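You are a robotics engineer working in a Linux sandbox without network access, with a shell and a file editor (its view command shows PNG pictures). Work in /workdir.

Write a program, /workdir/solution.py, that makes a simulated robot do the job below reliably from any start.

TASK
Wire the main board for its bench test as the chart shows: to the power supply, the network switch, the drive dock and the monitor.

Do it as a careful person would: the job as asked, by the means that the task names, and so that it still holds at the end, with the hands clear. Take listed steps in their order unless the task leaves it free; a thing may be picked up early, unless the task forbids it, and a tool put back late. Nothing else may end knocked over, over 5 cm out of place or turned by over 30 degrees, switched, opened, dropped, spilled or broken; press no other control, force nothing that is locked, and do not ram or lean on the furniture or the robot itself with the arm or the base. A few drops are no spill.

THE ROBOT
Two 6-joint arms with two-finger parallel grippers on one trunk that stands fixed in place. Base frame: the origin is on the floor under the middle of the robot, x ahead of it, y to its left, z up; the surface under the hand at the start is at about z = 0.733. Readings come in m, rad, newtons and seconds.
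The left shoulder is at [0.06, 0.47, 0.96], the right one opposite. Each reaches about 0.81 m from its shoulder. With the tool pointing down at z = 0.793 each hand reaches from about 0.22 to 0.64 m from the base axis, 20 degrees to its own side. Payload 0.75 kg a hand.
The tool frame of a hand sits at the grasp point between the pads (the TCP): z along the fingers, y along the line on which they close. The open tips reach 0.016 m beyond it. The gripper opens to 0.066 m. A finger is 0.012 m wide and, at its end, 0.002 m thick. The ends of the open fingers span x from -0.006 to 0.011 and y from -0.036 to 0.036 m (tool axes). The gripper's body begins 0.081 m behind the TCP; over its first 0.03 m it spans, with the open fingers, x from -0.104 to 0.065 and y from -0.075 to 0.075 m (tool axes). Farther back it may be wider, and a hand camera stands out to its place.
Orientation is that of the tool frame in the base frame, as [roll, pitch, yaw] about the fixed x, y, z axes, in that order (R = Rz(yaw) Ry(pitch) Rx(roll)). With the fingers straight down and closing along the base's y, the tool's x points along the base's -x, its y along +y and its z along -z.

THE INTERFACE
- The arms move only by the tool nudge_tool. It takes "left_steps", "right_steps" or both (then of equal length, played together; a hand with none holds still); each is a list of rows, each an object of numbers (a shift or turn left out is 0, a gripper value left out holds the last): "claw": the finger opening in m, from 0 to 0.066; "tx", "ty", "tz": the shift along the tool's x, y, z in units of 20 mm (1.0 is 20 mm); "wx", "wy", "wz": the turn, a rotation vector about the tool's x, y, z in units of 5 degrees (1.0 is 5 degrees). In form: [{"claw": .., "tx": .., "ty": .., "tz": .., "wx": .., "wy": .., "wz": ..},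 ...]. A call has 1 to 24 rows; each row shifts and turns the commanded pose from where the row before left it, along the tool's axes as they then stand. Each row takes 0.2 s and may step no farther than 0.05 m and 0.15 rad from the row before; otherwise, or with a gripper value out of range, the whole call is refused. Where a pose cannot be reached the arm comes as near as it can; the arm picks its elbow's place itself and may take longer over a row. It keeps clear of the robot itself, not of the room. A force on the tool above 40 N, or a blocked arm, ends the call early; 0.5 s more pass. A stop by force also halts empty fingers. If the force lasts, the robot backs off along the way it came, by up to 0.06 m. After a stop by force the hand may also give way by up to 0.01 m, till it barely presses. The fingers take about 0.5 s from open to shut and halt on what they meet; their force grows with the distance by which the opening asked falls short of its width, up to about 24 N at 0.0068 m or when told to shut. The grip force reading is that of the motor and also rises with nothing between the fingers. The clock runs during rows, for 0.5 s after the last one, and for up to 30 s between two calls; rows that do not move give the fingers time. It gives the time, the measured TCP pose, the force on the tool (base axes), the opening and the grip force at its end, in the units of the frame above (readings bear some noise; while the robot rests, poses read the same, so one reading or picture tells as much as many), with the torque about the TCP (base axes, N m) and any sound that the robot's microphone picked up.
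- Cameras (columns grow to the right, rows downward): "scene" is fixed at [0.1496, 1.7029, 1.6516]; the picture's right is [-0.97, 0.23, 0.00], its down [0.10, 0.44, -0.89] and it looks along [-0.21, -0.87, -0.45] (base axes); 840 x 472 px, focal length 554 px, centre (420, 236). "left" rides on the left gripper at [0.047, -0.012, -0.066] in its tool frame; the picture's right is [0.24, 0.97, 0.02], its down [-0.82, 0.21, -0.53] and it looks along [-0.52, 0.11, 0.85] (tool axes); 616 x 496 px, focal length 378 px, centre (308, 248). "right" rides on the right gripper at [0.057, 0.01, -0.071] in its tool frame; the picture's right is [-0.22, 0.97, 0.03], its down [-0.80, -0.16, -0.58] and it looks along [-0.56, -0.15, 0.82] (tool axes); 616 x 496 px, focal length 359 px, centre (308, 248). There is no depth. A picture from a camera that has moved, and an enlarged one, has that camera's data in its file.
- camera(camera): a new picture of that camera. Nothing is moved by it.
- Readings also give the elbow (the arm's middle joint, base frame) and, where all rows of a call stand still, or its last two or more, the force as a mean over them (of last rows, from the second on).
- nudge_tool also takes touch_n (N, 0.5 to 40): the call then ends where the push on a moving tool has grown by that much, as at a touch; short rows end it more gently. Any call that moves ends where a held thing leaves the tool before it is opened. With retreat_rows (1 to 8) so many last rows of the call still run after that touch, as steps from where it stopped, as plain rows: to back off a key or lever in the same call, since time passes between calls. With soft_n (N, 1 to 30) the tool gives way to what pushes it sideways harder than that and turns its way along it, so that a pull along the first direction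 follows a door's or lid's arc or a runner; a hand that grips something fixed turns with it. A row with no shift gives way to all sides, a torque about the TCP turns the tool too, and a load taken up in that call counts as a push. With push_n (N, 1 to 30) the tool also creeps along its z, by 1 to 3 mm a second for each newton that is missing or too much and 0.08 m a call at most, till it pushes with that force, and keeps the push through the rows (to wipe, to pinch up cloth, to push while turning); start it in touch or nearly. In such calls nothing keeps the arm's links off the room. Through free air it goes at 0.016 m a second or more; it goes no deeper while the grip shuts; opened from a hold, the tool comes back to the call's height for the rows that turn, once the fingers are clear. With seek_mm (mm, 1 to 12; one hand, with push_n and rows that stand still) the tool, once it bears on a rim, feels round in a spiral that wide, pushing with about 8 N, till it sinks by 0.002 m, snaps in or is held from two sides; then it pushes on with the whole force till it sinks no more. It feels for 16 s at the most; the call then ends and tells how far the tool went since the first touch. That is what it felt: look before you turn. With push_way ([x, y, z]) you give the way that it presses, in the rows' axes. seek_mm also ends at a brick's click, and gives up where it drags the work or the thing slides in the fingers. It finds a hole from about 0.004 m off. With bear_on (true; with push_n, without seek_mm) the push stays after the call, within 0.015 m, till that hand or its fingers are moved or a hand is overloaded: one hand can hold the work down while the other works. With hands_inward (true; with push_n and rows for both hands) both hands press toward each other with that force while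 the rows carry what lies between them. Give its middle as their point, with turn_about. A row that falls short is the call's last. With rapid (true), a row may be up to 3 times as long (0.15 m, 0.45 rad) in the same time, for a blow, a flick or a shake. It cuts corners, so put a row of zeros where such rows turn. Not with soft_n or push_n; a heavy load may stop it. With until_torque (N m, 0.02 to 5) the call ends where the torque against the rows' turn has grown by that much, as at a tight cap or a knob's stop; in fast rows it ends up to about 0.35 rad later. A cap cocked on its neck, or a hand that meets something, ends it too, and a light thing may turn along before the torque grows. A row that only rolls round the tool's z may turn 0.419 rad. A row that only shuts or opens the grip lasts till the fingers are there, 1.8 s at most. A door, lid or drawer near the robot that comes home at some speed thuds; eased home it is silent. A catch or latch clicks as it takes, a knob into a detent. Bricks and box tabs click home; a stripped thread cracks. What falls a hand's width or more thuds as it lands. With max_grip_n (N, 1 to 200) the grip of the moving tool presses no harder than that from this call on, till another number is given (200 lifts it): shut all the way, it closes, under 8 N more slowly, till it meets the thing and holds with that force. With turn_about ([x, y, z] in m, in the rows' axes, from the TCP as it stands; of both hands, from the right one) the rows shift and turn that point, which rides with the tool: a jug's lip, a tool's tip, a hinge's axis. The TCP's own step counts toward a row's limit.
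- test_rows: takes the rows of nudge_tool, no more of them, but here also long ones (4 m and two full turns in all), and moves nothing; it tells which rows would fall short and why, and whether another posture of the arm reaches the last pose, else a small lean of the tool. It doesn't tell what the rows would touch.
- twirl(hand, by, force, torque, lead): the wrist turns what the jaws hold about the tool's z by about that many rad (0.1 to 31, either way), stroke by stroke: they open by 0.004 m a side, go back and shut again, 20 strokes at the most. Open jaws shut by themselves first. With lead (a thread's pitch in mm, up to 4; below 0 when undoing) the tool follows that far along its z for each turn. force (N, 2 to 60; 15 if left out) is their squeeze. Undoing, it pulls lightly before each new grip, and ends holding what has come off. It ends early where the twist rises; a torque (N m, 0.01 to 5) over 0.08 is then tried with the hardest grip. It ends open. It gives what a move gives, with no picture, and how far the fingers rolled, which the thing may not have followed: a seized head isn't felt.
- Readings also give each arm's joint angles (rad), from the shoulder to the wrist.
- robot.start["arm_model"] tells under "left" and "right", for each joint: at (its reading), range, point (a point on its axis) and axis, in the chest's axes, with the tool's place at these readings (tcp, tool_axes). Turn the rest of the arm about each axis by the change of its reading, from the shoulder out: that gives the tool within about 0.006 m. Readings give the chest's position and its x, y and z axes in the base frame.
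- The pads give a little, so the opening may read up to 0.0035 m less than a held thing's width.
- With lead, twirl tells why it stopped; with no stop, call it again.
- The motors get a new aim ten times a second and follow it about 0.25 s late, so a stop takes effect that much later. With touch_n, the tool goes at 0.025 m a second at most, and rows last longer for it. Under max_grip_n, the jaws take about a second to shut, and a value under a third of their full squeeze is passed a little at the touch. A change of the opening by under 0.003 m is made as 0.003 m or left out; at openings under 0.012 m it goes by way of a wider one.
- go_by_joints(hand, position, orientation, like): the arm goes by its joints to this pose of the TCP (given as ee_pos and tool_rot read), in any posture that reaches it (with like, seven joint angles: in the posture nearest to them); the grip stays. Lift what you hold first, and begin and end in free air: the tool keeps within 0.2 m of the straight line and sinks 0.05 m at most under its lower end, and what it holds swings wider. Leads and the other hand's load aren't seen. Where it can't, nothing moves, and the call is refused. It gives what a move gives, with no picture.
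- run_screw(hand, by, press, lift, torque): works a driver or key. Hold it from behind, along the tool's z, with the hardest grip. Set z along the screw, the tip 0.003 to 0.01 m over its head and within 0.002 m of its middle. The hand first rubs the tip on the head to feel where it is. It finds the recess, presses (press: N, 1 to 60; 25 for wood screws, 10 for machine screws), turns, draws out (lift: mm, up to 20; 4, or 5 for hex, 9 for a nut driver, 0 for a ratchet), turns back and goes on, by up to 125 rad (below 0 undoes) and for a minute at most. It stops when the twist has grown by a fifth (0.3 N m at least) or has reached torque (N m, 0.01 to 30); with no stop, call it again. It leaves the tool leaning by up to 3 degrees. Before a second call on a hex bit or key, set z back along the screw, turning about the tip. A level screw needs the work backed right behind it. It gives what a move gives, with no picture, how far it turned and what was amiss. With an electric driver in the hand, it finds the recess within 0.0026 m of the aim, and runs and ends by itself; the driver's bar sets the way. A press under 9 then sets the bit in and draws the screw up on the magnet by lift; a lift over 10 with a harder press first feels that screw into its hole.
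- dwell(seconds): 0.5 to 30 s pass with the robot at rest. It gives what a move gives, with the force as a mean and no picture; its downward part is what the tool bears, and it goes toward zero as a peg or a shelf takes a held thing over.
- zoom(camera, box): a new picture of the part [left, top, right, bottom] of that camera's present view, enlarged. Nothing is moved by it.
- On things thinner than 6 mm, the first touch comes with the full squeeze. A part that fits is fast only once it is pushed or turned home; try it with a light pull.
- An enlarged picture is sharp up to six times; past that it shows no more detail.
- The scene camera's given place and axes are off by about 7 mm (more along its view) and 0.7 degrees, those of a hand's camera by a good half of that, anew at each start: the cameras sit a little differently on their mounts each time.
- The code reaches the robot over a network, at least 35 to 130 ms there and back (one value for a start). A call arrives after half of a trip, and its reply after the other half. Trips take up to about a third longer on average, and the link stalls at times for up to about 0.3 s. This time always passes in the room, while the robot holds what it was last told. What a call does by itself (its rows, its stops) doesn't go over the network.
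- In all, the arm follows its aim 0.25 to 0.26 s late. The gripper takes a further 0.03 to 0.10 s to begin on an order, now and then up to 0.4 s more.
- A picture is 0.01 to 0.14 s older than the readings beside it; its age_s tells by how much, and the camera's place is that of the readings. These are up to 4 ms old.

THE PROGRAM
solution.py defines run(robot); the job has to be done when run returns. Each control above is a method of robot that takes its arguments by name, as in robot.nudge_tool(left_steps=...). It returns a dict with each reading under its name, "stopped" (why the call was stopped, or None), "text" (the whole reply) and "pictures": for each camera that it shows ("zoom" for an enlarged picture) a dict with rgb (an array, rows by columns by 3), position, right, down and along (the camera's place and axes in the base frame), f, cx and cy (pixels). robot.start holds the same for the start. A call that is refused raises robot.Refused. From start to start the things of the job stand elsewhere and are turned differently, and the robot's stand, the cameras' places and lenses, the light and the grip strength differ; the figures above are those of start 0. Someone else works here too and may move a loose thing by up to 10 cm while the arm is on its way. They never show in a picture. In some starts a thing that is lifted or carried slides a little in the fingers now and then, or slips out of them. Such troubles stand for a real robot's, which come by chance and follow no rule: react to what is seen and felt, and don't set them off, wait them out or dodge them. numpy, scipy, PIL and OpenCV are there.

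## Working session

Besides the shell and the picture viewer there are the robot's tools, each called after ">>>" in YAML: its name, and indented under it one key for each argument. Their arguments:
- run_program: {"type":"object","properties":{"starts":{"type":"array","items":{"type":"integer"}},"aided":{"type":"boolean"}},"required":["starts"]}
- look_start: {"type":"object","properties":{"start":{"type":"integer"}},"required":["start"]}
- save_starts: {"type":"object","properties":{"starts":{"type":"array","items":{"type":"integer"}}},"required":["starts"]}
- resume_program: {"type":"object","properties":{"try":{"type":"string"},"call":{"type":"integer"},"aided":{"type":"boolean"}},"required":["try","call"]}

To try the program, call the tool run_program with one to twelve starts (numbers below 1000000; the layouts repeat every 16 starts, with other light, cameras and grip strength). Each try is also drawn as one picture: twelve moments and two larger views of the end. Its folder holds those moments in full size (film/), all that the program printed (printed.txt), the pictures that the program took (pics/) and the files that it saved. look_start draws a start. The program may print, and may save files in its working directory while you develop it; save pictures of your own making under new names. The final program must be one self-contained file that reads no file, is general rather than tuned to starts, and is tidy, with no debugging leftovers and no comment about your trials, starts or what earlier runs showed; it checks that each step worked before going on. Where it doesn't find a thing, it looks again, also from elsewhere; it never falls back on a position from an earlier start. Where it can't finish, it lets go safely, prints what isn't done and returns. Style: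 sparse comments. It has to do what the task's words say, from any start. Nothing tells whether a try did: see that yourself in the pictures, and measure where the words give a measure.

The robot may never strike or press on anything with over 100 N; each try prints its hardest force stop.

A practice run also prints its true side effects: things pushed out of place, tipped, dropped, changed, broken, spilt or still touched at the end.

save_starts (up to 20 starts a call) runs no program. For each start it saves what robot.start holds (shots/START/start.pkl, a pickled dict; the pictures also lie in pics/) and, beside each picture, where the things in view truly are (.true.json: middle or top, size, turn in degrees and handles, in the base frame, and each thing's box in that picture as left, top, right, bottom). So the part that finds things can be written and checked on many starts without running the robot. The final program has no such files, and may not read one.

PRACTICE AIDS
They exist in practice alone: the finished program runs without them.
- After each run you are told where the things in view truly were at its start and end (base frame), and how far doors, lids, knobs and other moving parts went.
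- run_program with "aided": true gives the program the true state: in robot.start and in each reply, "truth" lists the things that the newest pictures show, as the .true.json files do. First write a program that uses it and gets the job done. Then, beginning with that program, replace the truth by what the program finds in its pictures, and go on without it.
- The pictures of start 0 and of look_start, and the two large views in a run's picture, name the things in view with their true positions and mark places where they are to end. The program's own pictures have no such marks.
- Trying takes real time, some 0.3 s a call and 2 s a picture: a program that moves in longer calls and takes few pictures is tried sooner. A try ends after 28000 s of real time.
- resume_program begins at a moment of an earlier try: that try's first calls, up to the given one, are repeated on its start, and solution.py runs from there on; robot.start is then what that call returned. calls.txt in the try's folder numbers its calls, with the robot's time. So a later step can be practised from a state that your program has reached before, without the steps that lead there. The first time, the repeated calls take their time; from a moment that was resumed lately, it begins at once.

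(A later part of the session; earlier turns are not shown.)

View /workdir/v/a.png

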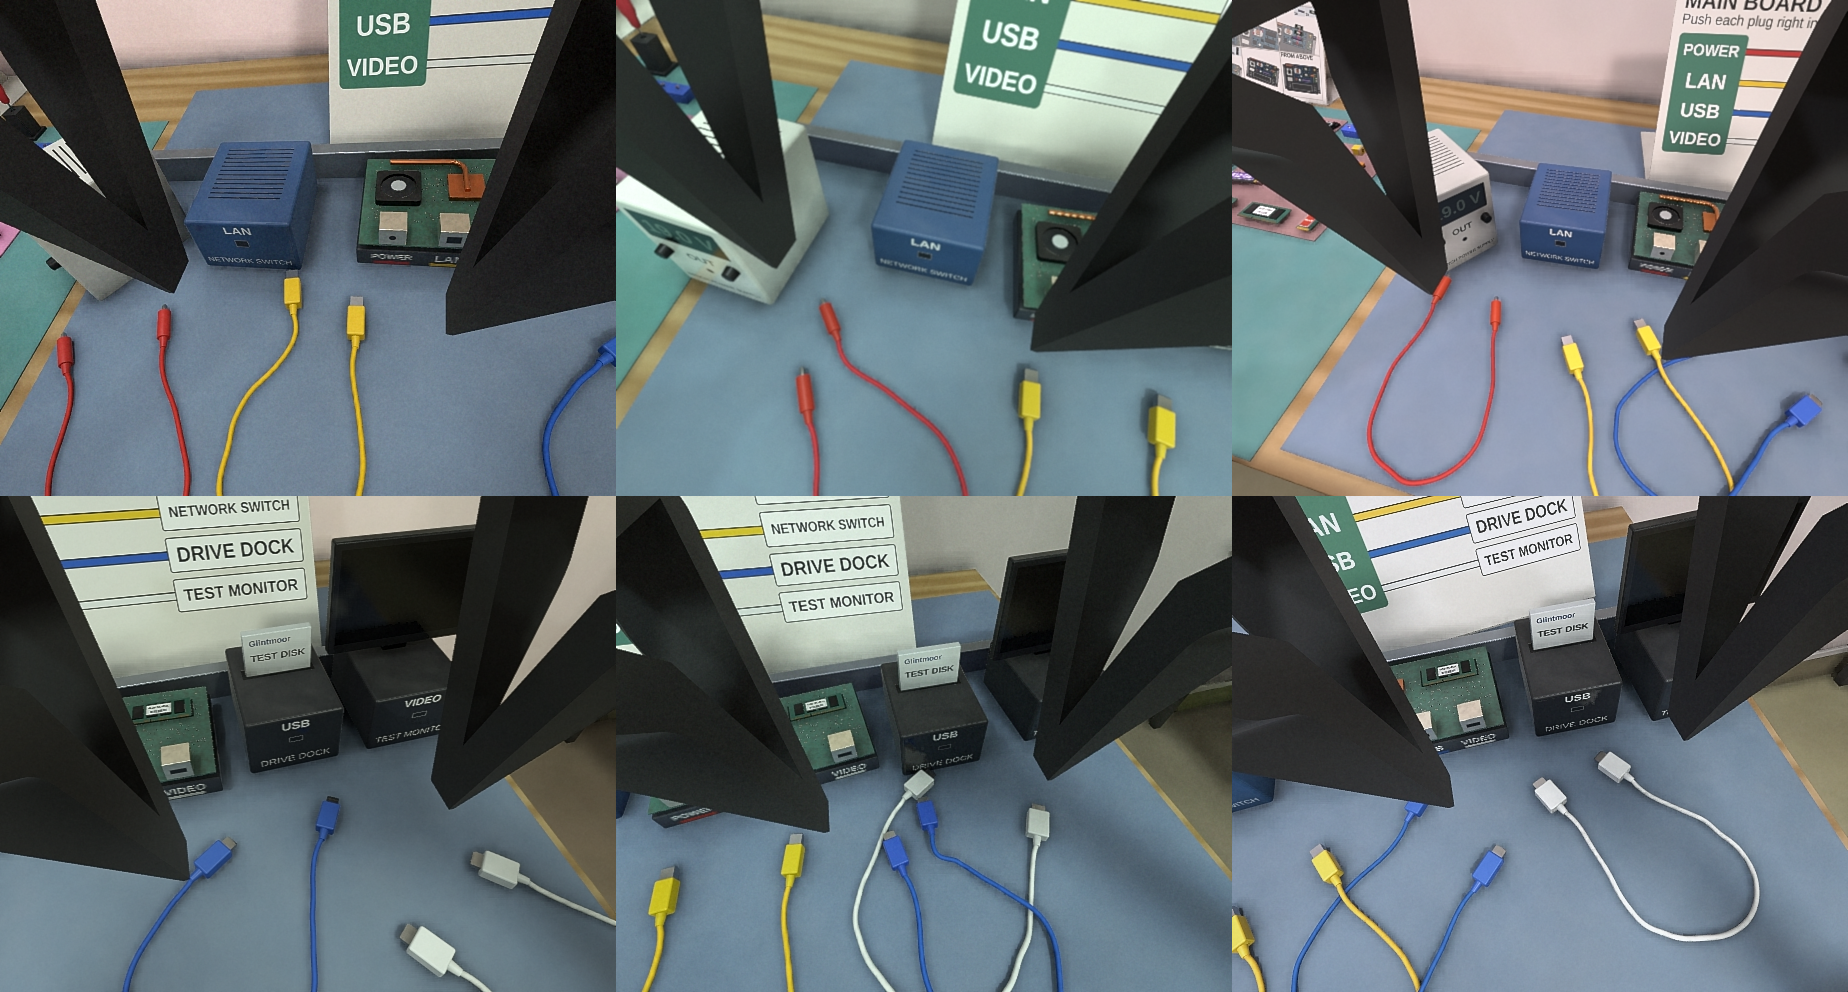

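```bash
cd /workdir && mkdir -p dev && cat > dev/base.py <<'E'
import pickle
import numpy as np
import cv2
from PIL import Image
from scipy.spatial.transform import Rotation as Rot
np.set_printoptions(precision=4, suppress=True, linewidth=200)

def rpy(v): return Rot.from_euler('xyz', v).as_matrix()
def tool_R(heading, pitch):
    return Rot.from_euler('z', heading).as_matrix() @ Rot.from_euler('y', -pitch).as_matrix() @ np.diag([-1., 1, -1])

class Bot:
    def __init__(s, robot):
        s.r = robot; s.last = robot.start; s.log = []
    def pose(s, h):
        return np.array(s.last[h + '_ee_pos']), rpy(s.last[h + '_tool_rot'])
    def rows(s, h, p, R, claw=None, step=0.03, ang=0.12):
        p0, R0 = s.pose(h)
        w = Rot.from_matrix(R0.T @ R).as_rotvec()
        n = int(max(1, np.ceil(np.linalg.norm(p - p0) / step), np.ceil(np.linalg.norm(w) / ang)))
        n = min(n, 24)
        rows = []
        for i in range(n):
            Ri = R0 @ Rot.from_rotvec(w * i / n).as_matrix()
            t = Ri.T @ (p - p0) / n / 0.02
            ww = np.degrees(w / n) / 5
            row = dict(tx=t[0], ty=t[1], tz=t[2], wx=ww[0], wy=ww[1], wz=ww[2])
            if claw is not None: row['claw'] = claw
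            rows.append({k: float(v) for k, v in row.items()})
        return rows
    def nudge(s, h, rows, **kw):
        s.last = s.r.nudge_tool(**{h + '_steps': rows}, **kw)
        return s.last
    def go(s, h, p, R, claw=None, step=0.03, ang=0.12, quiet=False, **kw):
        p = np.array(p, float)
        s.nudge(h, s.rows(h, p, R, claw, step, ang), **kw)
        p1, R1 = s.pose(h)
        if not quiet:
            print(h, 't%.1f' % s.last['time'], 'err mm', ((p1 - p) * 1e3).round(1), 'deg', np.degrees(Rot.from_matrix(R1 @ R.T).as_rotvec()).round(2), 'F', s.last[h + '_force'], 'w', s.last[h + '_gripper_width'], s.last['stopped'])
        return s.last
    def pic(s, h, name, box=None):
        r = s.r.camera(camera=h) if box is None else s.r.zoom(camera=h, box=[int(b) for b in box])
        P = r['pictures'][h if box is None else 'zoom']
        s.log.append((name, h, P, {k: v for k, v in s.last.items() if k != 'pictures'}, r.get('truth')))
        return r
    def save(s):
        pickle.dump(s.log, open('log.pkl', 'wb'))
E
cat > dev/e1.py <<'E'
def run(robot):
    b = Bot(robot)
    print(robot.start.get('truth'))
    R = tool_R(0, np.radians(30))
    r = b.go('right', [0.33, -0.1, 0.90], R)
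    print(r['text']); print(r.keys(), r['pictures'].keys())
    b.go('left', [0.33, 0.25, 0.90], R)
    for i in range(3): b.go('right', [0.33, -0.1, 0.90], R)
    r = b.pic('right', 'chart'); print(r['text']); print(r.keys())
    for y in (-0.08, -0.28, -0.42):
        for i in range(2): b.go('right', [0.44, y, 0.80], R)
        b.pic('right', 'ports')
        r = b.pic('right', 'portsz', [208, 60, 408, 221])
    print(r['text']); print({k: v for k, v in r['pictures']['zoom'].items() if k != 'rgb'}, r['pictures']['zoom']['rgb'].shape)
    for y in (0.30, 0.11):
        for i in range(2): b.go('left', [0.45, y, 0.80], R)
        b.pic('left', 'ports')
        r = b.pic('left', 'portsz', [208, 100, 408, 261])
    b.pic('scene', 'sc', [20, 150, 320, 320])
    b.save()
E
cat dev/base.py dev/e1.py > solution.py
```

```text
(no output)
```

>>> run_program:
  starts: [0]
  aided: true

```text
start 0: the program ran to its end; ended at 21 s after 27 calls; force stops 0; side effects: none; picture: runs/003_start0/film.png
truly, at the start (base frame, m): red lead middle [0.308, 0.162, 0.735]; red plug middle [0.397, 0.229, 0.74], turned -92.0 degrees; red plug middle [0.442, 0.159, 0.74], turned -63.0 degrees; yellow lead middle [0.392, 0.048, 0.737]; yellow plug middle [0.519, 0.085, 0.74], turned -100.0 degrees; yellow plug middle [0.496, 0.054, 0.74], turned -83.0 degrees; blue lead middle [0.301, -0.038, 0.737]; blue plug middle [0.414, -0.027, 0.74], turned -118.0 degrees; blue plug middle [0.407, -0.128, 0.739], turned -117.0 degrees; white lead middle [0.362, -0.32, 0.736]; white plug middle [0.494, -0.302, 0.74], turned -92.0 degrees; white plug middle [0.457, -0.39, 0.74], turned -108.0 degrees; drive dock middle [0.594, -0.279, 0.794], turned -87.0 degrees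; test monitor middle [0.59, -0.427, 0.833], turned -95.0 degrees; main board test rig middle [0.588, -0.082, 0.76], turned -90.0 degrees; network switch middle [0.626, 0.112, 0.77], turned -92.0 degrees
truly, at the end (base frame, m): red lead middle [0.308, 0.162, 0.735]; red plug middle [0.397, 0.229, 0.74], turned -92.0 degrees; red plug middle [0.442, 0.159, 0.74], turned -63.0 degrees; yellow lead middle [0.392, 0.048, 0.737]; yellow plug middle [0.519, 0.085, 0.74], turned -100.0 degrees; yellow plug middle [0.496, 0.054, 0.74], turned -83.0 degrees; blue lead middle [0.301, -0.038, 0.737]; blue plug middle [0.414, -0.027, 0.74], turned -118.0 degrees; blue plug middle [0.407, -0.128, 0.739], turned -117.0 degrees; white lead middle [0.362, -0.32, 0.736]; white plug middle [0.494, -0.302, 0.74], turned -92.0 degrees; white plug middle [0.457, -0.39, 0.74], turned -108.0 degrees; test monitor middle [0.59, -0.427, 0.833], turned -95.0 degrees; network switch middle [0.626, 0.112, 0.77], turned -92.0 degrees; drive dock middle [0.594, -0.279, 0.794], turned -87.0 degrees; main board test rig middle [0.588, -0.082, 0.76], turned -90.0 degrees
 -3.14]
right_force: [-3.0, -5.4, 0.7]
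right_wrist_torque: [-0.1, 0.08, -0.12]
right_gripper_width: 0.0661
right_gripper_force: 0.1
right_joint angles: [1.143, 0.309, 0.0, 1.799, -0.621, 0.911, 1.503]
right_elbow: [0.1211, -0.3353, 1.2282]
right joints allow a turn about the tool's z of: [1.571, -4.538]
chest position: [0.0, -0.0, 0.9602]
chest axes: [[1.0, 0.0, 0.0], [0.0, 1.0, 0.0], [0.0, 0.0, 1.0]]
dict_keys(['stopped', 'text', 'time', 'left_ee_pos', 'left_tool_rot', 'left_force', 'left_wrist_torque', 'left_gripper_width', 'left_gripper_force', 'left_joint angles', 'left_elbow', 'right_ee_pos', 'right_tool_rot', 'right_force', 'right_wrist_torque', 'right_gripper_width', 'right_gripper_force', 'right_joint angles', 'right_elbow', "right joints allow a turn about the tool's z of", 'chest position', 'chest axes', 'truth', 'pictures']) dict_keys([])
left t4.6 err mm [-1.1 -1.7 -0.2] deg [-0.33  0.43  0.53] F [3.5, -5.2, -2.3] w 0.0661 None
right t5.3 err mm [-0.6  0.9  0.3] deg [ 0.18 -0.31  0.37] F [-2.5, -5.4, 0.7] w 0.0661 None
right t6.1 err mm [0.8 0.3 0. ] deg [ 0.33 -0.08 -0.02] F [-2.4, -7.3, 0.8] w 0.0661 None
right t6.9 err mm [ 0.6  0.9 -0.1] deg [0.08 0.32 0.14] F [-2.2, -5.7, 0.7] w 0.0661 None
taken
dict_keys(['stopped', 'text', 'taken', 'truth', 'pictures'])
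right t8.6 err mm [-0.9 -1.7  0. ] deg [-0.38  0.32 -0.65] F [-4.3, -5.6, 2.9] w 0.0661 None
right t9.4 err mm [1.3 1.6 0.5] deg [ 0.18 -0.19  0.31] F [-2.2, -1.9, 3.2] w 0.0661 None
right t11.6 err mm [ 0.4  1.1 -7.9] deg [ 0.03  0.89 -0.19] F [4.7, 3.6, -4.1] w 0.0661 None
right t12.4 err mm [0.3 0.3 0.2] deg [ 0.43 -0.08 -0.07] F [4.5, 3.1, -4.2] w 0.0661 None
right t14.2 err mm [0.8 1.  2.6] deg [ 0.33  0.03 -0.42] F [5.7, 0.6, -2.7] w 0.0661 None
right t15.2 err mm [0.9 1.2 2.8] deg [ 0.18 -0.59  0.71] F [4.1, 0.6, -2.3] w 0.0661 None
3.08 times; it has an f, cx and cy of its own
{'position': array([ 0.3559, -0.4098,  0.8357]), 'right': array([0.1953, 0.977 , 0.0858]), 'down': array([ 0.3963, -0.1586,  0.9043]), 'along': array([ 0.8971, -0.1426, -0.4182]), 'f': 1106.2, 'cx': 308.0, 'cy': 579.1, 'age_s': 0.043} (496, 616, 3)
left t17.2 err mm [-2.7  1.4  2.2] deg [ 0.02  0.38 -0.08] F [-4.6, 1.7, 3.9] w 0.0661 None
left t17.9 err mm [ 0.4 -0.1  0.5] deg [-0.18 -0.08 -0.01] F [-4.9, 2.6, 3.4] w 0.0661 None
left t20.1 err mm [ 1.1  0.8 -2. ] deg [ 0.02 -0.31 -0.31] F [-5.2, 6.6, 2.0] w 0.0661 None
left t20.9 err mm [ 0.9  1.2 -1.2] deg [0.18 0.09 0.37] F [-5.2, 5.8, 1.3] w 0.0661 None
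```

```bash
cd /workdir && ls runs/003_start0 runs/003_start0/pics | head -70; grep -v '^\[{' runs/003_start0/printed.txt | head -8 | cut -c1-300; head -5 runs/003_start0/calls.txt | cut -c1-200; cat > dev/show.py <<'E'
import pickle,sys,numpy as np,cv2
from PIL import Image
def grid(ims,cols,out,scale=1):
    h=max(i.shape[0] for i in ims); w=max(i.shape[1] for i in ims)
    rows=-(-len(ims)//cols)
    G=np.zeros((rows*h,cols*w,3),np.uint8)
    for k,i in enumerate(ims):
        G[k//cols*h:k//cols*h+i.shape[0],k%cols*w:k%cols*w+i.shape[1]]=i if i.ndim==3 else i[...,None]
    if scale!=1: G=cv2.resize(G,None,fx=scale,fy=scale,interpolation=cv2.INTER_AREA)
    Image.fromarray(G).save(out)
if __name__=='__main__':
    L=pickle.load(open(sys.argv[1]+'/log.pkl','rb'))
    idx=eval(sys.argv[2]) if len(sys.argv)>2 and sys.argv[2]!='all' else range(len(L))
    ims=[]
    for i in idx:
        im=L[i][2]['rgb']
        im=np.ascontiguousarray(im[::-1,::-1] if L[i][1]!='scene' else im)
        cv2.putText(im,f'{i} {L[i][0]}',(5,20),0,.6,(255,255,0),1)
        ims.append(im)
    grid(ims,int(sys.argv[3]) if len(sys.argv)>3 else 3,'v/a.png',float(sys.argv[4]) if len(sys.argv)>4 else 1)
E
python3 dev/show.py runs/003_start0 '[0,1,3,5,7,9]'
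```

```text
runs/003_start0:
calls.txt
film
film.png
log.pkl
pics
printed.txt
solution.py

runs/003_start0/pics:
000_left.json
000_left.png
000_right.json
000_right.png
000_scene.json
000_scene.png
007_right.json
007_right.png
010_right.json
010_right.png
011_zoom.json
011_zoom.png
015_right.json
015_right.png
016_zoom.json
016_zoom.png
019_right.json
019_right.png
020_zoom.json
020_zoom.png
024_left.json
024_left.png
025_zoom.json
025_zoom.png
028_left.json
028_left.png
029_zoom.json
029_zoom.png
030_zoom.json
030_zoom.png
right t2.2 err mm [-1.9 -2.9  1.6] deg [-0.53 -0.08 -0.21] F [-3.0, -5.4, 0.7] w 0.0661 None
time: 2.2
left_ee_pos: [0.285, 0.044, 1.0447]
left_tool_rot: [3.127, -0.007, 3.136]
left_force: [3.1, -5.3, 3.7]
left_wrist_torque: [0.13, 0.11, -0.03]
left_gripper_width: 0.0661
left_gripper_force: 0.0
1 2.2 s nudge_tool
2 4.6 s nudge_tool
3 5.3 s nudge_tool
4 6.1 s nudge_tool
5 6.9 s nudge_tool
```

View /workdir/v/a.png

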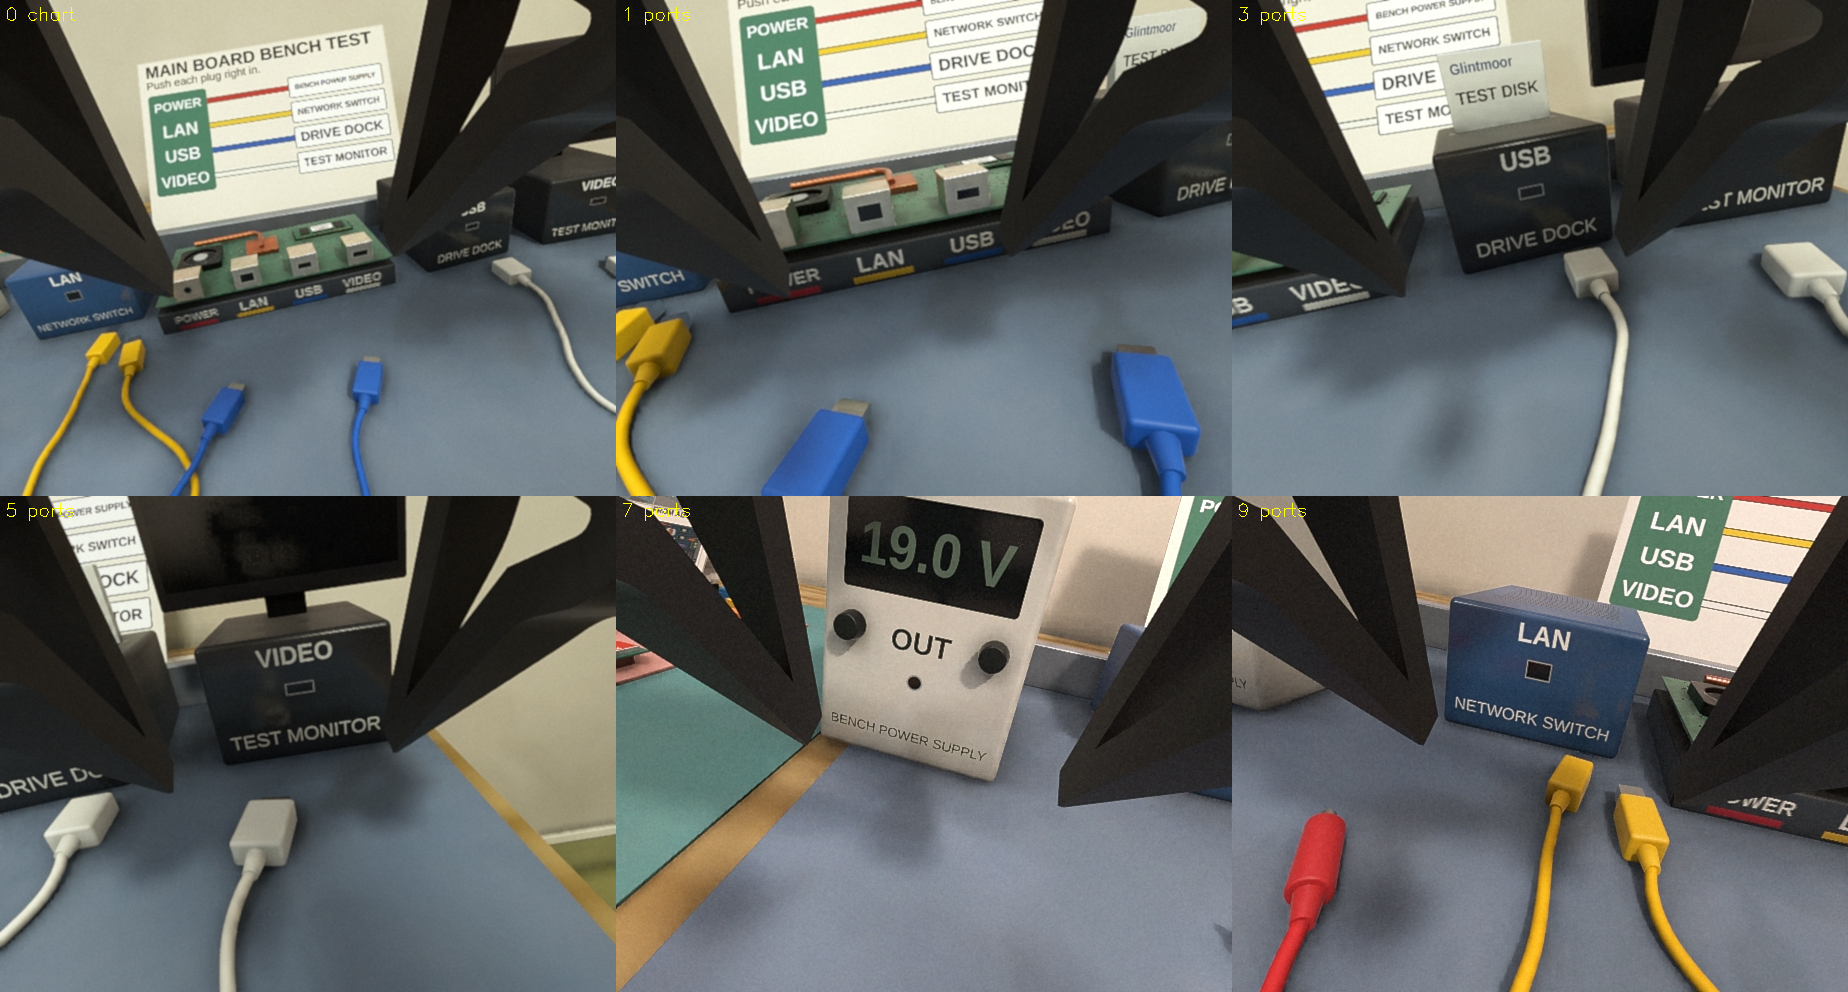

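```bash
cd /workdir && python3 dev/show.py runs/003_start0 '[2,4,6,8,10,11]'
```

```text
(no output)
```

View /workdir/v/a.png

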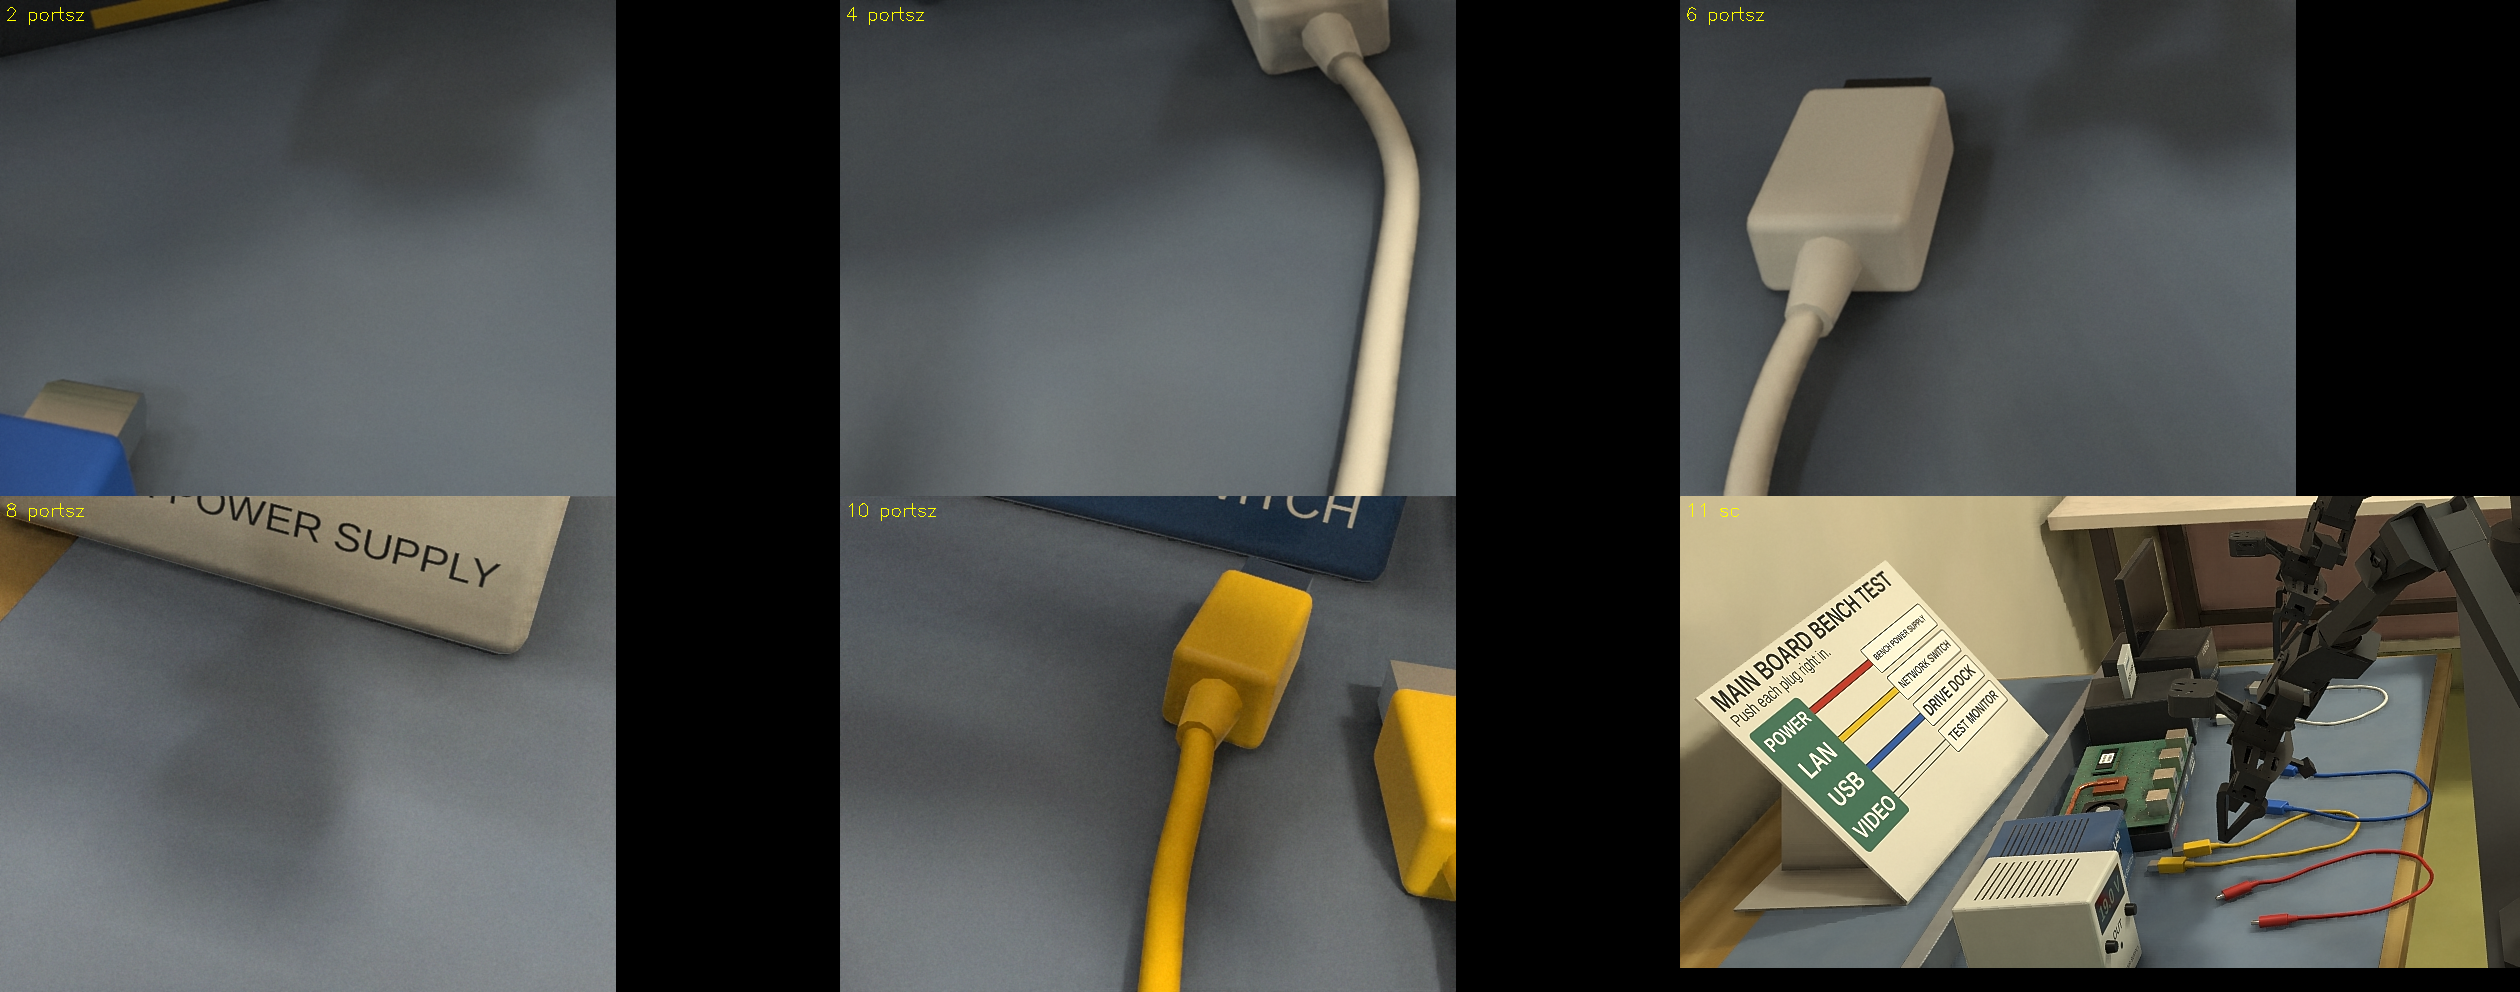

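```bash
cd /workdir && cat >> dev/base.py <<'E'

def camR(P): return np.array([P['right'], P['down'], P['along']], float).T
def proj(P, X):
    c = (np.atleast_2d(X) - P['position']) @ camR(P)
    return np.c_[P['f'] * c[:, 0] / c[:, 2] + P['cx'], P['f'] * c[:, 1] / c[:, 2] + P['cy']]
def mount(start, h):
    P = start['pictures'][h]; R = rpy(start[h + '_tool_rot'])
    return R.T @ (np.array(P['position']) - start[h + '_ee_pos']), R.T @ camR(P)
def look_at(b, h, X, heading, pitch, dist, dv=-0.25):
    t, M = mount(b.r.start, h)
    R = tool_R(np.radians(heading), np.radians(pitch))
    d = R @ M @ np.array([0, dv, 1.]); d /= np.linalg.norm(d)
    p = np.array(X) - d * dist - R @ t
    b.go(h, p, R)
def box_around(uv, m):
    lo, hi = uv.min(0) - m, uv.max(0) + m
    c = (lo + hi) / 2; w = min(616, max(hi[0] - lo[0], (hi[1] - lo[1]) * 616 / 496, 103)); hh = w * 496 / 616
    c = np.clip(c, [w / 2, hh / 2], [616 - w / 2, 496 - hh / 2])
    return [c[0] - w / 2, c[1] - hh / 2, c[0] + w / 2, c[1] + hh / 2]
E
cat > dev/e2.py <<'E'
def run(robot):
    b = Bot(robot)
    R = tool_R(0, np.radians(30))
    b.go('right', [0.3, -0.45, 0.98], R)
    D = [('supply','left',(0.592,0.293),-97,.097,.127,.135),('switch','left',(0.626,0.112),-92,.107,.073,.127),('boardL','left',(0.588,-0.025),-90,.125,.055,.127),
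         ('boardM','right',(0.588,-0.082),-90,.234,.055,.127),('boardR','right',(0.588,-0.139),-90,.125,.055,.127),('dock','right',(0.594,-0.279),-87,.097,.08,.127),('monitor','right',(0.59,-0.427),-95,.1,.08,.127)]
    PL = [('red','left',[0.397,0.229,0.74],-92),('yellow','left',[0.496,0.054,0.74],-83),('blue','right',[0.407,-0.128,0.739],-117),('white','right',[0.457,-0.39,0.74],-108)]
    for hand in ('left','right'):
        for name,h,c,yaw,w,hh,dep in D:
            if h != hand: continue
            a = np.radians(yaw+90); u = np.array([np.cos(a),np.sin(a),0]); v = np.array([-u[1],u[0],0]); z=np.array([0,0,1.])
            X = np.array([*c,0.733+hh/2]) - u*dep/2
            for hd,pt in ((-22,50),(0,55),(22,50),(0,30)):
                look_at(b,h,X,yaw+90+hd,pt,0.26 if name in('supply','boardM') else 0.2, -0.1 if name=='supply' else -0.22)
                P = b.pic(h,name)['pictures'][h]
                uv = proj(P,[X+v*w/2*i+z*hh/2*j for i in (-1,1) for j in (-1,1)])
                b.pic(h,name+'_z',box_around(uv,22))
        for name,h,c,yaw in PL:
            if h != hand: continue
            sg = -1 if h=='left' else 1
            for hd,pt in ((0,-18),(0,25),(sg*45,25),(sg*90,40),(sg*90,10),(sg*130,15)):
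                look_at(b,h,c,yaw+90+hd,pt,0.17,-0.22)
                P = b.pic(h,name)['pictures'][h]
                b.pic(h,name+'_z',box_around(proj(P,c),75))
        b.go(hand,[0.3,0.45 if hand=='left' else -0.45,0.98],R)
    b.save()
E
cat dev/base.py dev/e2.py > solution.py
```

```text
(no output)
```

>>> run_program:
  starts: [0]
  aided: true

```text
start 0: the program ran to its end; ended at 115 s after 159 calls; force stops 0; side effects: none; picture: runs/004_start0/film.png
truly, at the start (base frame, m): red lead middle [0.308, 0.162, 0.735]; red plug middle [0.397, 0.229, 0.74], turned -92.0 degrees; red plug middle [0.442, 0.159, 0.74], turned -63.0 degrees; yellow lead middle [0.392, 0.048, 0.737]; yellow plug middle [0.519, 0.085, 0.74], turned -100.0 degrees; yellow plug middle [0.496, 0.054, 0.74], turned -83.0 degrees; blue lead middle [0.301, -0.038, 0.737]; blue plug middle [0.414, -0.027, 0.74], turned -118.0 degrees; blue plug middle [0.407, -0.128, 0.739], turned -117.0 degrees; white lead middle [0.362, -0.32, 0.736]; white plug middle [0.494, -0.302, 0.74], turned -92.0 degrees; white plug middle [0.457, -0.39, 0.74], turned -108.0 degrees; drive dock middle [0.594, -0.279, 0.794], turned -87.0 degrees; test monitor middle [0.59, -0.427, 0.833], turned -95.0 degrees; main board test rig middle [0.588, -0.082, 0.76], turned -90.0 degrees; network switch middle [0.626, 0.112, 0.77], turned -92.0 degrees
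truly, at the end (base frame, m): red lead middle [0.308, 0.162, 0.735]; red plug middle [0.397, 0.229, 0.74], turned -92.0 degrees; red plug middle [0.442, 0.159, 0.74], turned -63.0 degrees; yellow lead middle [0.392, 0.048, 0.737]; yellow plug middle [0.519, 0.085, 0.74], turned -100.0 degrees; yellow plug middle [0.496, 0.054, 0.74], turned -83.0 degrees; blue lead middle [0.301, -0.038, 0.737]; blue plug middle [0.414, -0.027, 0.74], turned -118.0 degrees; blue plug middle [0.407, -0.128, 0.739], turned -117.0 degrees; white lead middle [0.362, -0.32, 0.736]; white plug middle [0.494, -0.302, 0.74], turned -92.0 degrees; white plug middle [0.457, -0.39, 0.74], turned -108.0 degrees; test monitor middle [0.59, -0.427, 0.833], turned -95.0 degrees; wireless card middle [0.57, 0.494, 0.746], turned -95.0 degrees; bench power supply middle [0.592, 0.293, 0.796], turned -97.0 degrees; green memory card middle [0.577, 0.573, 0.746], turned -95.0 degrees
.5  3.2] deg [ 0.43 -0.03  0.16] F [2.2, 5.3, -4.4] w 0.0661 None
right t64.4 err mm [-2.  -1.8  6.5] deg [ 0.28 -0.25  0.88] F [-3.8, -5.5, 0.2] w 0.0661 None
right t66.4 err mm [ 1.2 -0.7 -0.1] deg [ 0.44  0.73 -0.45] F [-3.1, -7.1, 1.5] w 0.0661 None
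right t68.0 err mm [-0.4  1.3 -8.5] deg [-0.84 -0.01 -0.31] F [2.8, 6.3, -5.9] w 0.0661 None
right t69.5 err mm [0.9 0.6 1. ] deg [ 0.13 -0.16 -0.01] F [4.0, 5.0, -5.4] w 0.0661 None
right t71.3 err mm [-1.7 -1.4  7.3] deg [ 0.53 -0.59  0.63] F [-3.7, -5.8, 1.4] w 0.0661 None
right t73.1 err mm [ 0.9  3.1 -1. ] deg [ 0.5   0.47 -0.43] F [2.3, 1.9, 0.2] w 0.0661 None
right t74.7 err mm [-1.1 -1.3 -4.5] deg [-0.54  0.48 -0.32] F [3.2, 3.2, -6.0] w 0.0661 None
right t76.2 err mm [-0.3  5.5  0.7] deg [-1.27 -1.05 -2.25] F [3.9, 2.7, -5.5] w 0.0661 None
right t78.3 err mm [-1.5 -3.7  4.5] deg [ 0.1  -1.17  0.6 ] F [-3.8, -3.1, 1.0] w 0.0661 None
right t80.2 err mm [2.6 3.5 3.4] deg [ 0.65  0.09 -0.24] F [0.7, 0.1, 1.6] w 0.0661 None
right t81.8 err mm [-1.2  0.8 -4.3] deg [-0.3   0.6  -0.51] F [3.1, 1.6, -3.1] w 0.0661 None
right t83.2 err mm [-2.2 20.9 -7.4] deg [ -1.04  -1.95 -11.16] F [4.1, 1.3, -7.6] w 0.0661 None
right t84.8 err mm [-14.9  -7.9 -16.6] deg [-0.99 -6.57  3.67] F [1.4, 0.1, -2.3] w 0.0661 None
right t87.8 err mm [ 3.6 -1.5  8.4] deg [-0.08 -1.45  0.14] F [-7.2, -4.9, 1.5] w 0.0661 None
right t90.0 err mm [ 0.8  5.2 -1.6] deg [ 0.4   0.59 -0.15] F [2.1, 3.6, -1.0] w 0.0661 None
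right t92.2 err mm [-0.4 -3.5 -4.9] deg [-1.15  0.24 -0.04] F [3.2, 6.6, -5.0] w 0.0661 None
right t94.7 err mm [1.9 3.  9.8] deg [ 1.39 -0.79 -0.06] F [-0.4, 0.0, 1.4] w 0.0661 None
right t96.6 err mm [-2.1 -3.7 -3.4] deg [-0.09  0.27 -0.19] F [-3.8, -4.8, 1.3] w 0.0661 None
right t98.6 err mm [-0.8  1.8  0.8] deg [-0.49 -0.14  0.39] F [-4.8, -2.8, 1.0] w 0.0661 None
right t102.3 err mm [-20.3  61.3  -2.3] deg [ 8.57 -7.87 32.44] F [-6.1, -1.6, -0.2] w 0.0661 None
right t103.3 err mm [39.2 41.   4.7] deg [ 9.66 35.15 34.48] F [4.3, 0.8, 0.1] w 0.0661 None
right t105.3 err mm [-0.6  1.2 -2.5] deg [-0.34  0.49  0.38] F [5.0, 0.7, -3.0] w 0.0661 None
right t107.5 err mm [-0.9  0.4  3.7] deg [ 0.76 -0.6  -1.09] F [-4.0, 1.4, 2.0] w 0.0661 None
right t109.4 err mm [-4.9 -2.  -8.1] deg [-0.23  0.88 -0.04] F [-0.3, -0.7, -4.8] w 0.0661 None
right t111.3 err mm [2.7 1.4 6.8] deg [-0.03 -0.95  0.11] F [-5.1, 0.3, 0.4] w 0.0661 None
right t115.3 err mm [ 17.    0.8 -12.9] deg [-1.01  0.29  9.85] F [4.6, -0.4, -0.3] w 0.0661 None
```

```bash
cd /workdir; python3 dev/show.py runs/004_start0 'range(1,56,2)' 7 0.45; cp v/a.png v/b.png;  python3 dev/show.py runs/004_start0 'range(57,104,2)' 6 0.5
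```

```text
(no output)
```

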